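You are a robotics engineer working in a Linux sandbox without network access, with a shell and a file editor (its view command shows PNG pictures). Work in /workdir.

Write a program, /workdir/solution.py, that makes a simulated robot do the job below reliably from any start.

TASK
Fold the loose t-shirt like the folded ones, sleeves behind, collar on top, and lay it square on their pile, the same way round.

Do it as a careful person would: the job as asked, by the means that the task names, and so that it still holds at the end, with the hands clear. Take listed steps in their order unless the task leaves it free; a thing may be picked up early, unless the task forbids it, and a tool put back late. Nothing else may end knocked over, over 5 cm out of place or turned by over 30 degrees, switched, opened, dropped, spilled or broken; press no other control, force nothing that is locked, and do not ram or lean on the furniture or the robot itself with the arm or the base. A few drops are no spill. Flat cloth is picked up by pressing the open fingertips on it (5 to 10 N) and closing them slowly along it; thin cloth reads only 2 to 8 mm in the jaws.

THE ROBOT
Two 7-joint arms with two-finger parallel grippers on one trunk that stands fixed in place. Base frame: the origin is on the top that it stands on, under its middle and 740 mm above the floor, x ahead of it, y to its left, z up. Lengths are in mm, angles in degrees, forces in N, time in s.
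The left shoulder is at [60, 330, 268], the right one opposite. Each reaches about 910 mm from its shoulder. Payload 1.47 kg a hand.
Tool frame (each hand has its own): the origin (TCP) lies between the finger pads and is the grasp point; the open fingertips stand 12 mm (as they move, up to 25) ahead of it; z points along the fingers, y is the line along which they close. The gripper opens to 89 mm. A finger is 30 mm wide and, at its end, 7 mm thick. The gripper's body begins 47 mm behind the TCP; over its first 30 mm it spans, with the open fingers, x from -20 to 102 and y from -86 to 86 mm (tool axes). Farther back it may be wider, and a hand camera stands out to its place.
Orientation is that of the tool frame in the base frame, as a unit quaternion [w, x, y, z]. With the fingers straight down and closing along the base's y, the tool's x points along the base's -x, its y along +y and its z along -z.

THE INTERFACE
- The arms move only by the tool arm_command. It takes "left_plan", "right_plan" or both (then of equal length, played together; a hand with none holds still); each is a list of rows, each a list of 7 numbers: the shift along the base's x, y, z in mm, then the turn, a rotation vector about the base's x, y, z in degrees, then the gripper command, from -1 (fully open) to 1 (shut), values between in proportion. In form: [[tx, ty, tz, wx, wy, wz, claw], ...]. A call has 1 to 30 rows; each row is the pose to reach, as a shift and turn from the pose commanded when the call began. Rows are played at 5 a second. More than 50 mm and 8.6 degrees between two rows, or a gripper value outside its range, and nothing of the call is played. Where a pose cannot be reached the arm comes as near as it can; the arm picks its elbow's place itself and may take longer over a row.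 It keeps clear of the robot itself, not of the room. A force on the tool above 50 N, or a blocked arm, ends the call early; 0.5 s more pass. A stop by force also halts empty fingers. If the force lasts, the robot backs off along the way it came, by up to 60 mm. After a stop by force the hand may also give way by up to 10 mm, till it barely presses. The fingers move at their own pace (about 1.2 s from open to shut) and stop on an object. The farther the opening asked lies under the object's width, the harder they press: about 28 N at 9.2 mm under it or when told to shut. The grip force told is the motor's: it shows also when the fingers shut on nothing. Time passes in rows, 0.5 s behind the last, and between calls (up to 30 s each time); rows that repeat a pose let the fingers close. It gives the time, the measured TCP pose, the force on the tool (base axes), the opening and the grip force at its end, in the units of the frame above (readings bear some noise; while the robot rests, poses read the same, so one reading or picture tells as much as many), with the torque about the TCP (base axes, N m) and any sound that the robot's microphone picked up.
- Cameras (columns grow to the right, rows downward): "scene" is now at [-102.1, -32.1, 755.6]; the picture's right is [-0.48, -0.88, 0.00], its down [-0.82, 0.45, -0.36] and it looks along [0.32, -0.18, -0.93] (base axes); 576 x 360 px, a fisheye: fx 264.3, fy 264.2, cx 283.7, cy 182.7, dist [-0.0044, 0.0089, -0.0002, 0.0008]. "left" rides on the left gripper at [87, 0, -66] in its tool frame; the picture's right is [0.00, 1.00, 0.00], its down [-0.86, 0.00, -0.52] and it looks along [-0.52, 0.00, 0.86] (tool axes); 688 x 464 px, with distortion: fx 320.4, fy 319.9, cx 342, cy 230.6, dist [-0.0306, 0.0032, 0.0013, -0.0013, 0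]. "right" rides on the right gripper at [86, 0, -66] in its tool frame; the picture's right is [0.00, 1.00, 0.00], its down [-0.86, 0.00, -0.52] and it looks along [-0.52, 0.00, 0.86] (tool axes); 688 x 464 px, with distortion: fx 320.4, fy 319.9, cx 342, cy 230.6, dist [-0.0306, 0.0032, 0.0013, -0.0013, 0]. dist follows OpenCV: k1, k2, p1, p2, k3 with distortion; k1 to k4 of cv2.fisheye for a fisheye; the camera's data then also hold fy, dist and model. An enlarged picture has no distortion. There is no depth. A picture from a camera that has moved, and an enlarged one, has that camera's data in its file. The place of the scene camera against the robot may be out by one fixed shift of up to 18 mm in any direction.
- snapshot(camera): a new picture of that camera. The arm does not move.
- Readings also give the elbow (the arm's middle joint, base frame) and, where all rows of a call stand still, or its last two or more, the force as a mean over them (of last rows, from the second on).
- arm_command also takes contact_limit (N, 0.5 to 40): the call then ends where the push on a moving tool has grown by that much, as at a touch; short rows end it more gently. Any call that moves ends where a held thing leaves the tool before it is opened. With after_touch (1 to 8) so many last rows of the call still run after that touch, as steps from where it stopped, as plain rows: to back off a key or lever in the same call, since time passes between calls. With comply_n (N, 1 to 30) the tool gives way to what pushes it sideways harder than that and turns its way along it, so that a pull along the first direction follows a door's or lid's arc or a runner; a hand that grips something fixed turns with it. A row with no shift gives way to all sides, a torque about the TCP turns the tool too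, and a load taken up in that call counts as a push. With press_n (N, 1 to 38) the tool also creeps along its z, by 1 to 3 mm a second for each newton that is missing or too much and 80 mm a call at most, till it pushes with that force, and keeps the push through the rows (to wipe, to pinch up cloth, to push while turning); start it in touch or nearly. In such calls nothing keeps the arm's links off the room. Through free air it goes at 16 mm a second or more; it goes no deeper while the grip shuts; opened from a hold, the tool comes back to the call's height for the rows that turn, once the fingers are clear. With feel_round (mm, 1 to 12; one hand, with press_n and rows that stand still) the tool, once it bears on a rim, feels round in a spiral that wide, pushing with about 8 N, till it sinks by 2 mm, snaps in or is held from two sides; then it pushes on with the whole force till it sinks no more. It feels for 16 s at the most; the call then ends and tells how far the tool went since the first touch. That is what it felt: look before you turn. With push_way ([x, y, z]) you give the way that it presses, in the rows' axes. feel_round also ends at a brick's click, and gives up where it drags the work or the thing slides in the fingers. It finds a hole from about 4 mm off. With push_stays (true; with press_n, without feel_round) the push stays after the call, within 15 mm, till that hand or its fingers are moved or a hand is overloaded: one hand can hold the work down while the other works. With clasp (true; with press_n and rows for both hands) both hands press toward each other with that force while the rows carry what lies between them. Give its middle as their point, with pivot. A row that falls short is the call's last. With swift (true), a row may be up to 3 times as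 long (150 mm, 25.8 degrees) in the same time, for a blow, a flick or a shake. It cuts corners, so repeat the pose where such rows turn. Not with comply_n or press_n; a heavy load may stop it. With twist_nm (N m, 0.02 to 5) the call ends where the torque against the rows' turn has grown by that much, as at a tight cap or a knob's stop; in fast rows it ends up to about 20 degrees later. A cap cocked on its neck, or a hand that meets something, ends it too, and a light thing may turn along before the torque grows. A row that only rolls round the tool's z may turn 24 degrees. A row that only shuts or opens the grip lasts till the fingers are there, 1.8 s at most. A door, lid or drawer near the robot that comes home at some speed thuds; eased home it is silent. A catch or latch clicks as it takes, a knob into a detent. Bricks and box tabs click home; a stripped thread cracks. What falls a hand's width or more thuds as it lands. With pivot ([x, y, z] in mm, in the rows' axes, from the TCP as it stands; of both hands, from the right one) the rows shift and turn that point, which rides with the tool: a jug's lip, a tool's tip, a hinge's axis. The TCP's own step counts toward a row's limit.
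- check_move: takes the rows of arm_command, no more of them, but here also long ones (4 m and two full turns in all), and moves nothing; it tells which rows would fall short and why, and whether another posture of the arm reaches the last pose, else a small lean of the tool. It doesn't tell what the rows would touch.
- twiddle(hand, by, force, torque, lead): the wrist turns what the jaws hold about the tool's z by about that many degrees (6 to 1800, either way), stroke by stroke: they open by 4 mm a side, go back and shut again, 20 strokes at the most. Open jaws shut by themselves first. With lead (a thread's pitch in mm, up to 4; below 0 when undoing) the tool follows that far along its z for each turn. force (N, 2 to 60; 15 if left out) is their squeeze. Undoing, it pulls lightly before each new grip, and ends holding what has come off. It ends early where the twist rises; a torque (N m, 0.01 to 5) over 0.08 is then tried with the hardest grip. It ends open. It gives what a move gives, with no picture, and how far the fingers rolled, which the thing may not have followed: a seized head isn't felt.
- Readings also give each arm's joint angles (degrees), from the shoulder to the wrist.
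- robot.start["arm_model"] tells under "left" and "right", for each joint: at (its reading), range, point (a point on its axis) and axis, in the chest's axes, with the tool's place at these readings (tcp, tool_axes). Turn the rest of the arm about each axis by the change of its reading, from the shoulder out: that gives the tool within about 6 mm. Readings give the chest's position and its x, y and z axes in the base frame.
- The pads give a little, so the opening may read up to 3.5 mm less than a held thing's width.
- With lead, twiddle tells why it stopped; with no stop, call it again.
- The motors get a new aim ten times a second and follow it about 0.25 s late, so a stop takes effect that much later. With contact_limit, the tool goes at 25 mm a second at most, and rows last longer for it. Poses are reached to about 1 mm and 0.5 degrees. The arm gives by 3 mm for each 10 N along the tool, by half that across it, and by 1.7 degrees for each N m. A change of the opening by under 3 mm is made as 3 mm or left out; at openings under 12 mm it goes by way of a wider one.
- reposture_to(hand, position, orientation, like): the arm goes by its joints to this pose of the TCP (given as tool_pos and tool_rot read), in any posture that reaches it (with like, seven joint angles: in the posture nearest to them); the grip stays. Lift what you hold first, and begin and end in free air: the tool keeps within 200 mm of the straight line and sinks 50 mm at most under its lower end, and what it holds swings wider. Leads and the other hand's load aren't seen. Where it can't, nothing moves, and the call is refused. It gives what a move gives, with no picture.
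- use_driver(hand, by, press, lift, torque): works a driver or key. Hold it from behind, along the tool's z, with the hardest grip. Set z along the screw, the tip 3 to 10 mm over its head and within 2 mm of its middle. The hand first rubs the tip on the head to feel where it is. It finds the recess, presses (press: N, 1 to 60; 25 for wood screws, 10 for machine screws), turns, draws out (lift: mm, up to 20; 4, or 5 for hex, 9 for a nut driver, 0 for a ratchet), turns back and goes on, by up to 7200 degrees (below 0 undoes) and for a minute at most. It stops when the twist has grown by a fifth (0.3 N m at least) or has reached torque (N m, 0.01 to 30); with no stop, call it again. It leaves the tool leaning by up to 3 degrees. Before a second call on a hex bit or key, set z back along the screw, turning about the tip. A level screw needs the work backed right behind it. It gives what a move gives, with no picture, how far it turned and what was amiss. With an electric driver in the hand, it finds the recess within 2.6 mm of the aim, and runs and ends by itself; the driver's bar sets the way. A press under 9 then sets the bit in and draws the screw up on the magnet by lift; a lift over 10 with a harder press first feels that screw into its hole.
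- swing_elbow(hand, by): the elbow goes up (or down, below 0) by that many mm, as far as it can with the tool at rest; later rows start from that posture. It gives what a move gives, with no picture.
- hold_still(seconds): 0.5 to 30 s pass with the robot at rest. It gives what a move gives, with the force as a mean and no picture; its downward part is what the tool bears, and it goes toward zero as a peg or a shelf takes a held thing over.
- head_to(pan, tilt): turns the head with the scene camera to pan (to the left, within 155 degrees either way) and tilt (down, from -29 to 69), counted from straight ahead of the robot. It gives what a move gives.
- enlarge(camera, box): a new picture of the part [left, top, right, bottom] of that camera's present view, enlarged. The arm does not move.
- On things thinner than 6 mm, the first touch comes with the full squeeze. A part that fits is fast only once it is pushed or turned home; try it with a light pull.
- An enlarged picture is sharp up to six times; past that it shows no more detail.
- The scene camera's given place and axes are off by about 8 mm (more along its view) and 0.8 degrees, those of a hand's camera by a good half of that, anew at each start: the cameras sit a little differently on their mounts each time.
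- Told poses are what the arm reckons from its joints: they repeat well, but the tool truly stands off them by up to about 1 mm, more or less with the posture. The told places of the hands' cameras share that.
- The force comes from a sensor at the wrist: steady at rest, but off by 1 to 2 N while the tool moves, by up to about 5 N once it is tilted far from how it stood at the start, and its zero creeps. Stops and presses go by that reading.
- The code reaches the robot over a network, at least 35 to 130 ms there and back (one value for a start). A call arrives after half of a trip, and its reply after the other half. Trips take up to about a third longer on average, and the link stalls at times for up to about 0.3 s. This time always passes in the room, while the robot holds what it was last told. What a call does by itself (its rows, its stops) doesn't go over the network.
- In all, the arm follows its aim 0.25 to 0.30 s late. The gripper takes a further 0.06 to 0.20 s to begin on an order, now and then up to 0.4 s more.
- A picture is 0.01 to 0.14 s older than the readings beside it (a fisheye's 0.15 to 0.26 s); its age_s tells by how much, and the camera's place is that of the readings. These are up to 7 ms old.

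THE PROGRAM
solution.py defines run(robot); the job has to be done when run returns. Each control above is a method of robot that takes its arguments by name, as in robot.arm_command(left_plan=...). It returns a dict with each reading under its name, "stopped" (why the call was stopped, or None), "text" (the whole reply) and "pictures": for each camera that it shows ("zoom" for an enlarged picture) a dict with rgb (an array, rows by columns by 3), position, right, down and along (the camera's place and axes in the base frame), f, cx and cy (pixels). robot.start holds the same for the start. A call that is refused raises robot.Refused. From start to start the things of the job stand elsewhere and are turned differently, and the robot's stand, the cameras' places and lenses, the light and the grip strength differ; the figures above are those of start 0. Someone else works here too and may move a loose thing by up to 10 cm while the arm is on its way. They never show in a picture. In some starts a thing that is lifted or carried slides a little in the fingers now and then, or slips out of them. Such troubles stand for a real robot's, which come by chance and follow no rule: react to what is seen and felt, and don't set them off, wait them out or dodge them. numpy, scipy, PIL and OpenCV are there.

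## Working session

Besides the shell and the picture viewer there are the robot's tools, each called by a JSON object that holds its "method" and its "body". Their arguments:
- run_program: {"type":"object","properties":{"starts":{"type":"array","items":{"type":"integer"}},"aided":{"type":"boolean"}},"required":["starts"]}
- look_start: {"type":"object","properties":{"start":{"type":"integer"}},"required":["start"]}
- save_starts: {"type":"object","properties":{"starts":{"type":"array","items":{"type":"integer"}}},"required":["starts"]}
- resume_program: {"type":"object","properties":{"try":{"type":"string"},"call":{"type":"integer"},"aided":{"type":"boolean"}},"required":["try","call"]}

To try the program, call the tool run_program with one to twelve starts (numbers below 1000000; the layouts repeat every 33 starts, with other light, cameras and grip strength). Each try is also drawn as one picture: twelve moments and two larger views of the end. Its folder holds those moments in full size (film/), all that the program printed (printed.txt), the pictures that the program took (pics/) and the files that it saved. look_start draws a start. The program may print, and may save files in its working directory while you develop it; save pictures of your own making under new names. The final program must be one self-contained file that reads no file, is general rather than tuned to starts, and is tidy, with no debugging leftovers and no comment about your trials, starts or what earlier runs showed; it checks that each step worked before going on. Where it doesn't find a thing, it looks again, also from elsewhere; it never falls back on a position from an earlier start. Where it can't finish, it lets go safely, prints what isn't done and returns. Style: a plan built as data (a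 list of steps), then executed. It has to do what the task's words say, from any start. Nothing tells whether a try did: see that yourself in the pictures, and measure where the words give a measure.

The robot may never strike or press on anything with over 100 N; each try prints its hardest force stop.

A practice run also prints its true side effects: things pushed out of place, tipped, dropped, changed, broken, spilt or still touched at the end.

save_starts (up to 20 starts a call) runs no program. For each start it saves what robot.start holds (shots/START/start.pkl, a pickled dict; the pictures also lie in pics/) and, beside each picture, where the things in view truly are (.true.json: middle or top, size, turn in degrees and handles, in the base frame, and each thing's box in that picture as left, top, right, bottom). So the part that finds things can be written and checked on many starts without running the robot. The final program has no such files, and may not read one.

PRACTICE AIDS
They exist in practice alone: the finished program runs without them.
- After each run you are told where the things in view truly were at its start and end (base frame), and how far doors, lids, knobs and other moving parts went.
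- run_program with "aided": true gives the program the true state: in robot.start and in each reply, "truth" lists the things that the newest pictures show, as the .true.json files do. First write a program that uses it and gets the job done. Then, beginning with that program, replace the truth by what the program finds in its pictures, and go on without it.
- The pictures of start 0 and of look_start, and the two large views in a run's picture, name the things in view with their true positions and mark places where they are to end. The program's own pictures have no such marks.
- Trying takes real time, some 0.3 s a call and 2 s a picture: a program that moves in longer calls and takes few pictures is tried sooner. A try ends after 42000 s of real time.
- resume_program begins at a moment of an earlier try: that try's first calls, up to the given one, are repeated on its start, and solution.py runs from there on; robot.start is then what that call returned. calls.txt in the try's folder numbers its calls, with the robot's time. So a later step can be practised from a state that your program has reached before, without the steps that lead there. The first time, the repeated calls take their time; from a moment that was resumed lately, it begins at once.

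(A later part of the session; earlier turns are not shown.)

{"method": "run_program", "body": {"starts": [496,497,499,501,502,504,506,508,512,513,514,518]}}

```text
start 496: the program ran to its end; ended at 268 s after 119 calls; force stops 0; side effects: none; picture: runs/035_start496/film.png
truly, at the start (base frame, mm): embroidered red t-shirt middle [230.0, 82.0, 26.0], its own corners (two of the hem, then the upper outer ends) [[214.0, 92.0, 1.0], [236.0, 29.0, 1.0], [251.0, -10.0, 5.0], [179.0, 167.0, 1.0]], the middle of its top edge [209.0, -31.0, 1.0], 23% lying open; folded red t-shirt middle [321.0, 390.0, 31.0], turned 80.0 degrees; folded red t-shirt middle [323.0, 390.0, 10.0], turned 77.0 degrees
truly, at the end (base frame, mm): embroidered red t-shirt middle [332.0, 383.0, 57.0], its own corners (two of the hem, then the upper outer ends) [[271.0, 356.0, 52.0], [309.0, 465.0, 58.0], [271.0, 401.0, 43.0], [279.0, 324.0, 63.0]], the middle of its top edge [219.0, 395.0, 43.0], 28% lying open; folded red t-shirt middle [321.0, 390.0, 31.0], turned 80.0 degrees; folded red t-shirt middle [323.0, 390.0, 10.0], turned 77.0 degrees
The shirt is folded and lies on the pile.

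start 497: the program ran to its end; ended at 935 s after 404 calls; force stops 0; side effects: none; picture: runs/035_start497/film.png
truly, at the start (base frame, mm): embroidered red t-shirt middle [266.0, -118.0, 26.0], its own corners (two of the hem, then the upper outer ends) [[247.0, -118.0, 1.0], [298.0, -161.0, 1.0], [330.0, -188.0, 5.0], [179.0, -70.0, 1.0]], the middle of its top edge [304.0, -226.0, 1.0], 24% lying open; folded red t-shirt middle [253.0, 151.0, 31.0], turned 101.0 degrees; folded red t-shirt middle [253.0, 141.0, 10.0], turned 98.0 degrees
truly, at the end (base frame, mm): embroidered red t-shirt middle [254.0, 160.0, 56.0], its own corners (two of the hem, then the upper outer ends) [[188.0, 137.0, 62.0], [190.0, 176.0, 52.0], [177.0, 211.0, 51.0], [213.0, 83.0, 58.0]], the middle of its top edge [140.0, 135.0, 43.0], 29% lying open; folded red t-shirt middle [245.0, 160.0, 31.0], turned 100.0 degrees; folded red t-shirt middle [245.0, 153.0, 10.0], turned 99.0 degrees
Setback while trying to check that it lies square: the shirt did not lie square on the pile.
The shirt is folded and lies on the pile.

start 499: the program ran to its end; ended at 325 s after 146 calls; force stops 0; side effects: none; picture: runs/035_start499/film.png
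truly, at the start (base frame, mm): embroidered red t-shirt middle [310.0, 123.0, 26.0], its own corners (two of the hem, then the upper outer ends) [[296.0, 136.0, 1.0], [304.0, 69.0, 1.0], [310.0, 28.0, 5.0], [279.0, 217.0, 1.0]], the middle of its top edge [264.0, 17.0, 1.0], 24% lying open; folded red t-shirt middle [279.0, 409.0, 31.0], turned 85.0 degrees; folded red t-shirt middle [281.0, 410.0, 10.0], turned 82.0 degrees
truly, at the end (base frame, mm): embroidered red t-shirt middle [305.0, 409.0, 55.0], its own corners (two of the hem, then the upper outer ends) [[227.0, 400.0, 50.0], [255.0, 441.0, 50.0], [257.0, 486.0, 53.0], [265.0, 322.0, 35.0]], the middle of its top edge [192.0, 407.0, 43.0], 28% lying open; folded red t-shirt middle [300.0, 416.0, 10.0], turned 83.0 degrees
The shirt is folded and lies on the pile.

start 501: the program ran to its end; ended at 327 s after 147 calls; force stops 0; side effects: none; picture: runs/035_start501/film.png
truly, at the start (base frame, mm): embroidered red t-shirt middle [303.0, -178.0, 26.0], its own corners (two of the hem, then the upper outer ends) [[289.0, -165.0, 1.0], [297.0, -232.0, 1.0], [302.0, -273.0, 5.0], [273.0, -84.0, 1.0]], the middle of its top edge [256.0, -283.0, 1.0], 24% lying open; folded red t-shirt middle [190.0, 120.0, 31.0], turned 90.0 degrees; folded red t-shirt middle [191.0, 118.0, 10.0], turned 87.0 degrees
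truly, at the end (base frame, mm): embroidered red t-shirt middle [191.0, 131.0, 56.0], its own corners (two of the hem, then the upper outer ends) [[125.0, 105.0, 48.0], [143.0, 146.0, 51.0], [118.0, 178.0, 49.0], [147.0, 77.0, 62.0]], the middle of its top edge [82.0, 112.0, 46.0], 29% lying open; folded red t-shirt middle [181.0, 134.0, 31.0], turned 92.0 degrees
The shirt is folded and lies on the pile.

start 502: the program ran to its end; ended at 381 s after 165 calls; force stops 0; side effects: none; picture: runs/035_start502/film.png
truly, at the start (base frame, mm): embroidered red t-shirt middle [167.0, -159.0, 26.0], its own corners (two of the hem, then the upper outer ends) [[183.0, -170.0, 1.0], [164.0, -106.0, 1.0], [151.0, -66.0, 5.0], [213.0, -247.0, 1.0]], the middle of its top edge [195.0, -48.0, 1.0], 24% lying open; folded red t-shirt middle [106.0, -542.0, 31.0], turned -91.0 degrees; folded red t-shirt middle [104.0, -540.0, 10.0], turned -94.0 degrees
truly, at the end (base frame, mm): embroidered red t-shirt middle [103.0, -546.0, 56.0], its own corners (two of the hem, then the upper outer ends) [[180.0, -515.0, 47.0], [177.0, -564.0, 45.0], [118.0, -599.0, 50.0], [128.0, -451.0, 43.0]], the middle of its top edge [220.0, -542.0, 43.0], 27% lying open; folded red t-shirt middle [120.0, -550.0, 31.0], turned -89.0 degrees; folded red t-shirt middle [123.0, -546.0, 10.0], turned -91.0 degrees
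The shirt is folded and lies on the pile.

start 504: the program ran to its end; ended at 340 s after 154 calls; force stops 0; side effects: none; picture: runs/035_start504/film.png
truly, at the start (base frame, mm): embroidered red t-shirt middle [182.0, 151.0, 26.0], its own corners (two of the hem, then the upper outer ends) [[163.0, 155.0, 1.0], [204.0, 102.0, 1.0], [230.0, 69.0, 5.0], [107.0, 216.0, 1.0]], the middle of its top edge [196.0, 37.0, 1.0], 24% lying open; folded red t-shirt middle [166.0, 545.0, 31.0], turned 67.0 degrees; folded red t-shirt middle [168.0, 537.0, 10.0], turned 65.0 degrees
truly, at the end (base frame, mm): embroidered red t-shirt middle [175.0, 542.0, 56.0], its own corners (two of the hem, then the upper outer ends) [[79.0, 514.0, 51.0], [124.0, 571.0, 57.0], [135.0, 623.0, 54.0], [139.0, 499.0, 51.0]], the middle of its top edge [64.0, 562.0, 44.0], 28% lying open
The shirt is folded and lies on the pile.

start 506: the program ran to its end; ended at 321 s after 148 calls; force stops 0; side effects: none; picture: runs/035_start506/film.png
truly, at the start (base frame, mm): embroidered red t-shirt middle [168.0, -120.0, 26.0], its own corners (two of the hem, then the upper outer ends) [[149.0, -116.0, 1.0], [191.0, -168.0, 1.0], [217.0, -201.0, 5.0], [92.0, -56.0, 1.0]], the middle of its top edge [184.0, -234.0, 1.0], 24% lying open
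truly, at the end (base frame, mm): embroidered red t-shirt middle [290.0, 271.0, 56.0], its own corners (two of the hem, then the upper outer ends) [[224.0, 250.0, 51.0], [221.0, 305.0, 58.0], [218.0, 297.0, 59.0], [262.0, 233.0, 53.0]], the middle of its top edge [185.0, 246.0, 47.0], 28% lying open; folded red t-shirt middle [282.0, 275.0, 31.0], turned 100.0 degrees
The shirt is folded and lies on the pile.

start 508: the program ran to its end; ended at 335 s after 154 calls; force stops 0; side effects: none; picture: runs/035_start508/film.png
truly, at the start (base frame, mm): embroidered red t-shirt middle [174.0, 118.0, 26.0], its own corners (two of the hem, then the upper outer ends) [[157.0, 125.0, 1.0], [189.0, 67.0, 1.0], [209.0, 30.0, 5.0], [111.0, 195.0, 1.0]], the middle of its top edge [170.0, 4.0, 1.0], 24% lying open; folded red t-shirt middle [185.0, 550.0, 31.0], turned 70.0 degrees; folded red t-shirt middle [187.0, 543.0, 10.0], turned 67.0 degrees
truly, at the end (base frame, mm): embroidered red t-shirt middle [191.0, 542.0, 55.0], its own corners (two of the hem, then the upper outer ends) [[124.0, 535.0, 54.0], [158.0, 583.0, 58.0], [128.0, 558.0, 53.0], [127.0, 466.0, 47.0]], the middle of its top edge [75.0, 558.0, 43.0], 30% lying open
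The shirt is folded and lies on the pile.

start 512: the program ran to its end; ended at 654 s after 289 calls; force stops 0; side effects: none; picture: runs/035_start512/film.png
truly, at the start (base frame, mm): embroidered red t-shirt middle [239.0, -104.0, 26.0], its own corners (two of the hem, then the upper outer ends) [[220.0, -106.0, 1.0], [274.0, -144.0, 1.0], [309.0, -168.0, 5.0], [148.0, -64.0, 1.0]], the middle of its top edge [286.0, -209.0, 1.0], 24% lying open; folded red t-shirt middle [318.0, 222.0, 31.0], turned 71.0 degrees; folded red t-shirt middle [320.0, 216.0, 10.0], turned 68.0 degrees
truly, at the end (base frame, mm): embroidered red t-shirt middle [309.0, 229.0, 56.0], its own corners (two of the hem, then the upper outer ends) [[248.0, 242.0, 53.0], [248.0, 285.0, 54.0], [257.0, 298.0, 54.0], [262.0, 201.0, 57.0]], the middle of its top edge [192.0, 241.0, 43.0], 29% lying open; folded red t-shirt middle [299.0, 234.0, 31.0], turned 82.0 degrees; folded red t-shirt middle [301.0, 238.0, 10.0], turned 81.0 degrees
Setback while trying to check that it lies square: the shirt did not lie square on the pile.
The shirt is folded and lies on the pile.

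start 513: the program ran to its end; ended at 311 s after 143 calls; force stops 0; side effects: none; picture: runs/035_start513/film.png
truly, at the start (base frame, mm): embroidered red t-shirt middle [225.0, 26.0, 26.0], its own corners (two of the hem, then the upper outer ends) [[209.0, 36.0, 1.0], [231.0, -27.0, 1.0], [245.0, -67.0, 5.0], [175.0, 112.0, 1.0]], the middle of its top edge [203.0, -86.0, 1.0], 24% lying open; folded red t-shirt middle [275.0, 258.0, 31.0], turned 62.0 degrees; folded red t-shirt middle [277.0, 249.0, 10.0], turned 59.0 degrees
truly, at the end (base frame, mm): embroidered red t-shirt middle [306.0, 258.0, 56.0], its own corners (two of the hem, then the upper outer ends) [[243.0, 238.0, 50.0], [247.0, 282.0, 50.0], [241.0, 327.0, 52.0], [283.0, 248.0, 50.0]], the middle of its top edge [191.0, 276.0, 43.0], 28% lying open
The shirt is folded and lies on the pile.

start 514: the program ran to its end; ended at 739 s after 310 calls; force stops 0; side effects: none; picture: runs/035_start514/film.png
truly, at the start (base frame, mm): embroidered red t-shirt middle [249.0, 126.0, 26.0], its own corners (two of the hem, then the upper outer ends) [[236.0, 139.0, 1.0], [243.0, 73.0, 1.0], [248.0, 31.0, 5.0], [219.0, 220.0, 1.0]], the middle of its top edge [202.0, 21.0, 1.0], 24% lying open; folded red t-shirt middle [252.0, 482.0, 31.0], turned 85.0 degrees; folded red t-shirt middle [254.0, 484.0, 10.0], turned 82.0 degrees
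truly, at the end (base frame, mm): embroidered red t-shirt middle [275.0, 490.0, 57.0], its own corners (two of the hem, then the upper outer ends) [[203.0, 482.0, 58.0], [198.0, 523.0, 57.0], [208.0, 557.0, 55.0], [251.0, 411.0, 54.0]], the middle of its top edge [174.0, 501.0, 43.0], 26% lying open; folded red t-shirt middle [265.0, 492.0, 31.0], turned 85.0 degrees; folded red t-shirt middle [266.0, 493.0, 10.0], turned 82.0 degrees
Setback while trying to check that it lies square: the shirt did not lie square on the pile.
The shirt is folded and lies on the pile.

start 518: the program ran to its end; ended at 324 s after 155 calls; force stops 0; side effects: none; picture: runs/035_start518/film.png
truly, at the start (base frame, mm): embroidered red t-shirt middle [177.0, 96.0, 26.0], its own corners (two of the hem, then the upper outer ends) [[192.0, 86.0, 1.0], [175.0, 150.0, 1.0], [163.0, 190.0, 5.0], [221.0, 8.0, 1.0]], the middle of its top edge [207.0, 207.0, 1.0], 24% lying open; folded red t-shirt middle [219.0, -143.0, 31.0], turned -74.0 degrees; folded red t-shirt middle [218.0, -135.0, 10.0], turned -77.0 degrees
truly, at the end (base frame, mm): embroidered red t-shirt middle [238.0, -129.0, 55.0], its own corners (two of the hem, then the upper outer ends) [[302.0, -83.0, 54.0], [298.0, -129.0, 59.0], [269.0, -168.0, 60.0], [267.0, -59.0, 59.0]], the middle of its top edge [353.0, -124.0, 43.0], 27% lying open; folded red t-shirt middle [253.0, -131.0, 31.0], turned -82.0 degrees; folded red t-shirt middle [255.0, -123.0, 10.0], turned -83.0 degrees
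The shirt is folded and lies on the pile.
```

```bash
cd /workdir/dev; python3 uin.py 035 | grep -v "no pile"; cp ../view/a.png ../view/b.png; python3 ends.py 035; cmp ../solution.py solution035.py && cmp ../solution.py ../runs/035_start496/solution.py && echo same; grep -n -i "open(\|truth\|pickle\|imwrite\|trial\b.*#\|# .*\(run\|start [0-9]\)" ../solution.py
```

```text
035_496 148 pile 170 packet 180x223 c-8 | box 189x229 turn 2 full 240 dist 9 ptp 8 out 5 LRCF [7, 1, 3, 9, 6] print [3, -11, 3] r2.0
035_497 165 pile -172 packet 183x229 c-8 | box 197x237 turn 1 full 249 dist 15 ptp 23 out 11 LRCF [10, 12, 4, 8, 15] print [7, -9, 1] r2.4
035_497 444 pile -172 packet 179x226 c-1 | box 195x228 turn -3 full 242 dist 13 ptp 21 out 9 LRCF [7, 13, 5, 2, 7] print [3, -15, 1] r2.1
035_499 163 pile 175 packet 192x216 c-2 | box 191x221 turn 0 full 232 dist 11 ptp 13 out 6 LRCF [11, 1, 2, -3, 3] print [6, -15, 3] r2.2
035_501 165 pile -180 packet 178x223 c-9 | box 188x231 turn 1 full 240 dist 10 ptp 10 out 6 LRCF [10, 1, 5, 5, 6] print [7, -9, 4] r2.3
035_502 184 pile -1 packet 181x221 c10 | box 184x227 turn 1 full 238 dist 6 ptp 1 out 4 LRCF [1, -1, 4, 6, 5] print [1, -23, 4] r2.8
035_504 173 pile 172 packet 183x217 c-4 | box 190x224 turn -1 full 240 dist 6 ptp 10 out 5 LRCF [6, 4, 6, -4, 4] print [2, -15, 1] r2.0
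035_506 164 pile -172 packet 179x215 c-9 | box 189x223 turn 1 full 235 dist 8 ptp 8 out 6 LRCF [8, 0, 4, 0, 1] print [4, -10, 3] r2.0
035_508 173 pile 172 packet 184x229 c-8 | box 197x233 turn 0 full 242 dist 11 ptp 21 out 7 LRCF [9, 11, 4, 9, 10] print [3, -9, 1] r1.9
035_512 167 pile 172 packet 176x228 c-3 | box 197x229 turn 5 full 242 dist 19 ptp 19 out 7 LRCF [19, 5, 5, 8, 6] print [14, -14, 5] r4.8
035_512 327 pile 170 packet 181x222 c2 | box 194x228 turn -0 full 241 dist 9 ptp 17 out 8 LRCF [8, 9, 8, 4, 3] print [9, -20, 3] r3.7
035_513 165 pile 167 packet 182x225 c0 | box 188x227 turn 3 full 237 dist 6 ptp 6 out 4 LRCF [3, 1, 2, 6, 5] print [-3, -13, 4] r2.0
035_514 164 pile 175 packet 179x227 c-4 | box 185x230 turn 1 full 241 dist 8 ptp 8 out 8 LRCF [8, 0, 5, 8, 1] print [14, -11, 6] r5.6
035_514 342 pile 176 packet 183x221 c3 | box 183x219 turn -0 full 233 dist 4 ptp 3 out 5 LRCF [2, 0, 0, 4, 0] print [3, -21, 1] r2.6
035_518 172 pile 8 packet 178x217 c4 | box 185x224 turn -1 full 237 dist 7 ptp 4 out 4 LRCF [4, 2, 0, 7, 5] print [-5, -24, 0] r3.2
496 box 187x227 ptp 195x235 beyond pile [2. 4. 6. 0.] print [ 0. -4.  1.] rough 2.0 (fitted)
497 box 189x222 ptp 205x236 beyond pile [10.  6.  8. -1.] print [  3. -11.   4.] rough 2.0 (fitted)
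499 box 190x220 ptp 201x233 beyond pile [7. 5. 3. 0.] print [  3. -13.   3.] rough 2.2 (fitted)
501 box 184x227 ptp 194x236 beyond pile [3. 2. 6. 1.] print [ 4. -3.  2.] rough 2.2 (fitted)
502 box 183x227 ptp 190x237 beyond pile [ 0.  1.  8. -0.] print [ -0. -17.   3.] rough 2.3 (fitted)
504 box 185x220 ptp 194x234 beyond pile [ 4.  2.  6. -1.] print [  0. -15.   3.] rough 2.2 (fitted)
506 box 183x217 ptp 193x228 beyond pile [ 1.  3.  2. -3.] print [ 0. -7.  1.] rough 2.1 (fitted)
508 box 193x228 ptp 206x238 beyond pile [8. 8. 7. 2.] print [ 5. -3.  1.] rough 2.0 (fitted)
512 box 194x230 ptp 205x244 beyond pile [ 6. 10. 13.  2.] print [  8. -17.   3.] rough 3.6 (fitted)
513 box 185x225 ptp 193x236 beyond pile [2. 2. 6. 1.] print [-3. -8.  0.] rough 2.2 (fitted)
514 box 175x208 ptp 182x218 beyond pile [-4. -2. -3. -8.] print [  3. -13.  -3.] rough 2.7 (fitted)
518 box 184x224 ptp 192x240 beyond pile [ 2.  2. 11.  0.] print [ -9. -16.   1.] rough 2.9 (fitted)
same
```

View /workdir/view/b.png

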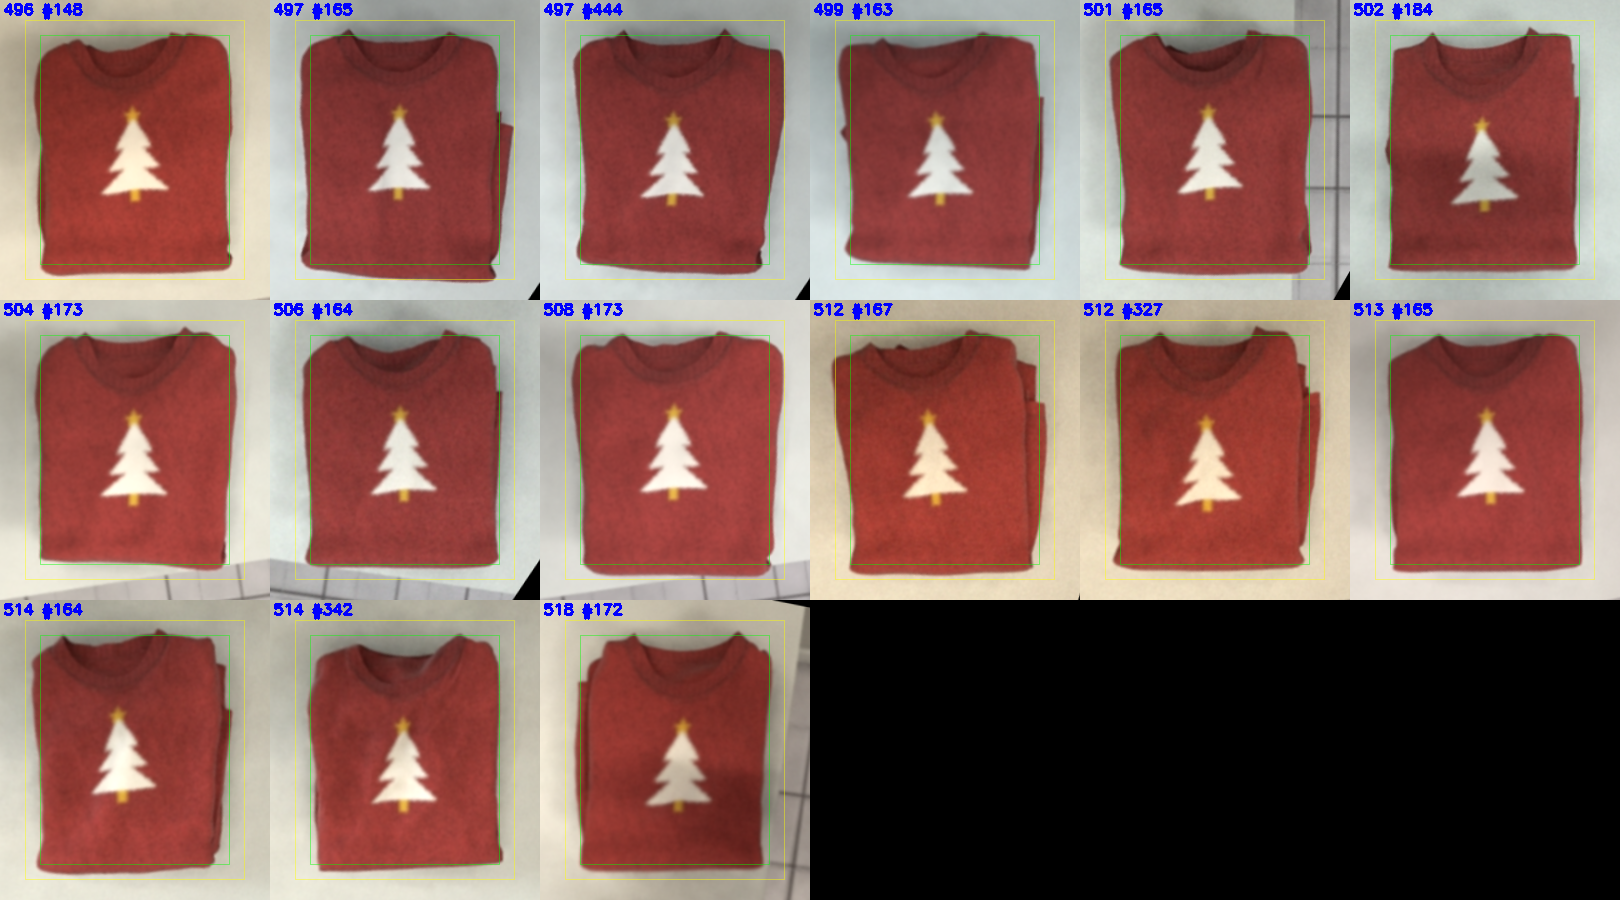

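View /workdir/view/a.png

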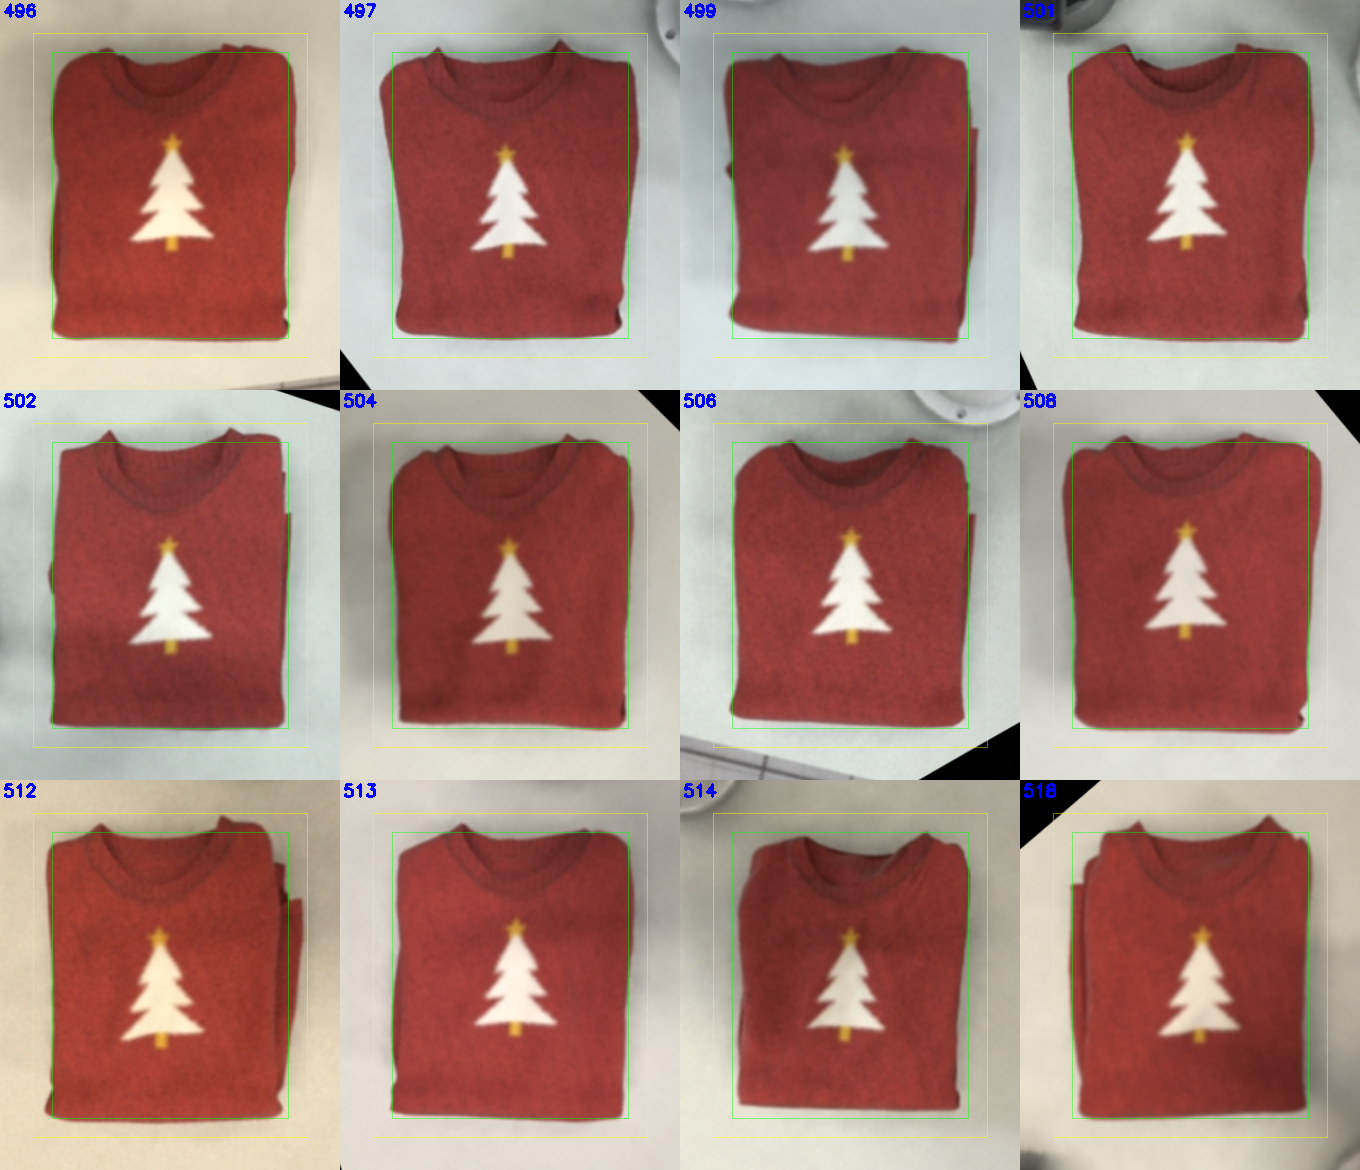

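View /workdir/runs/035_start518/film.png

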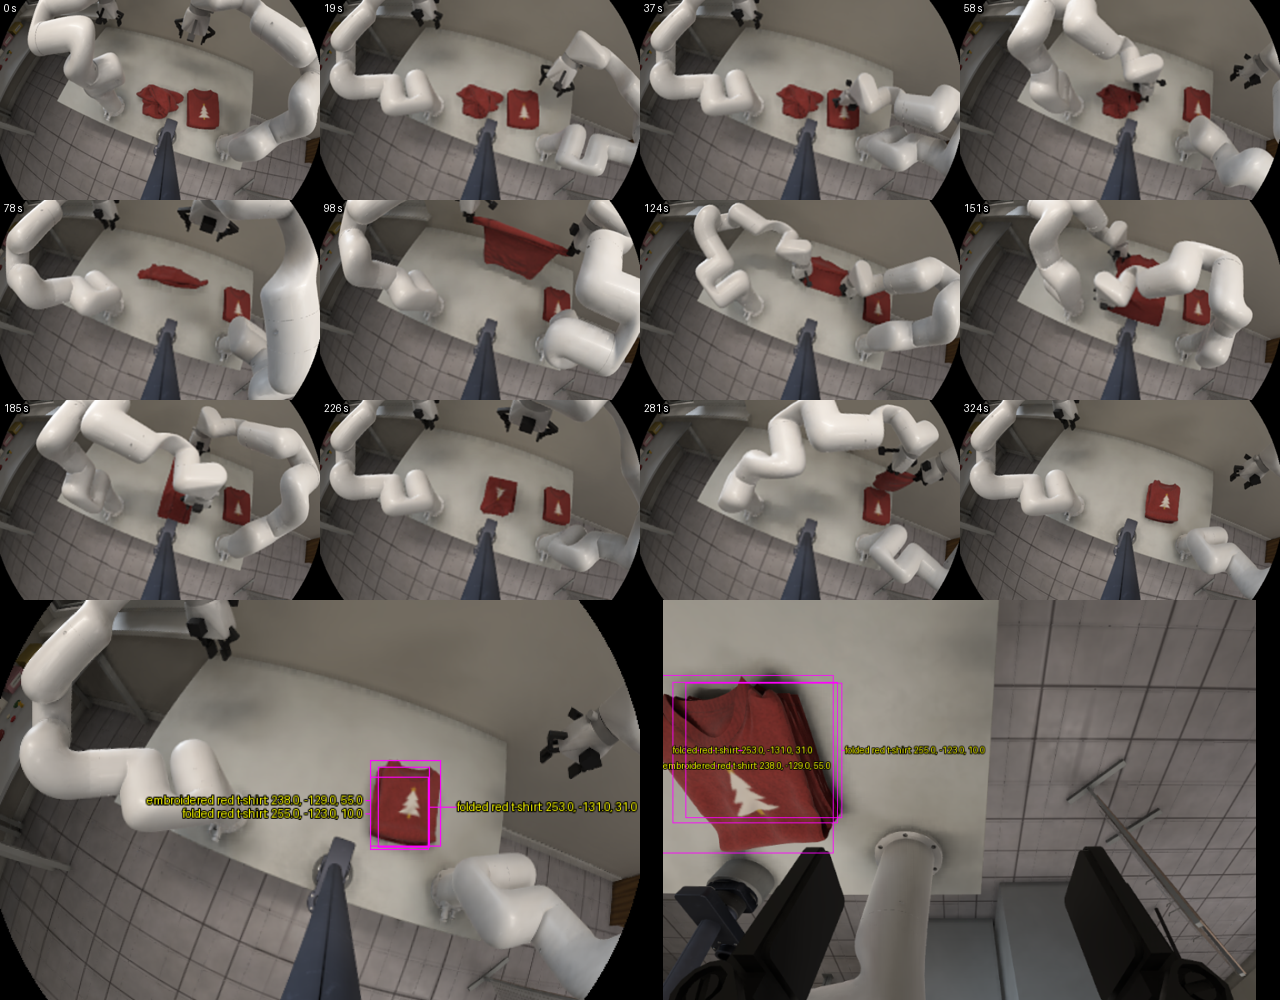

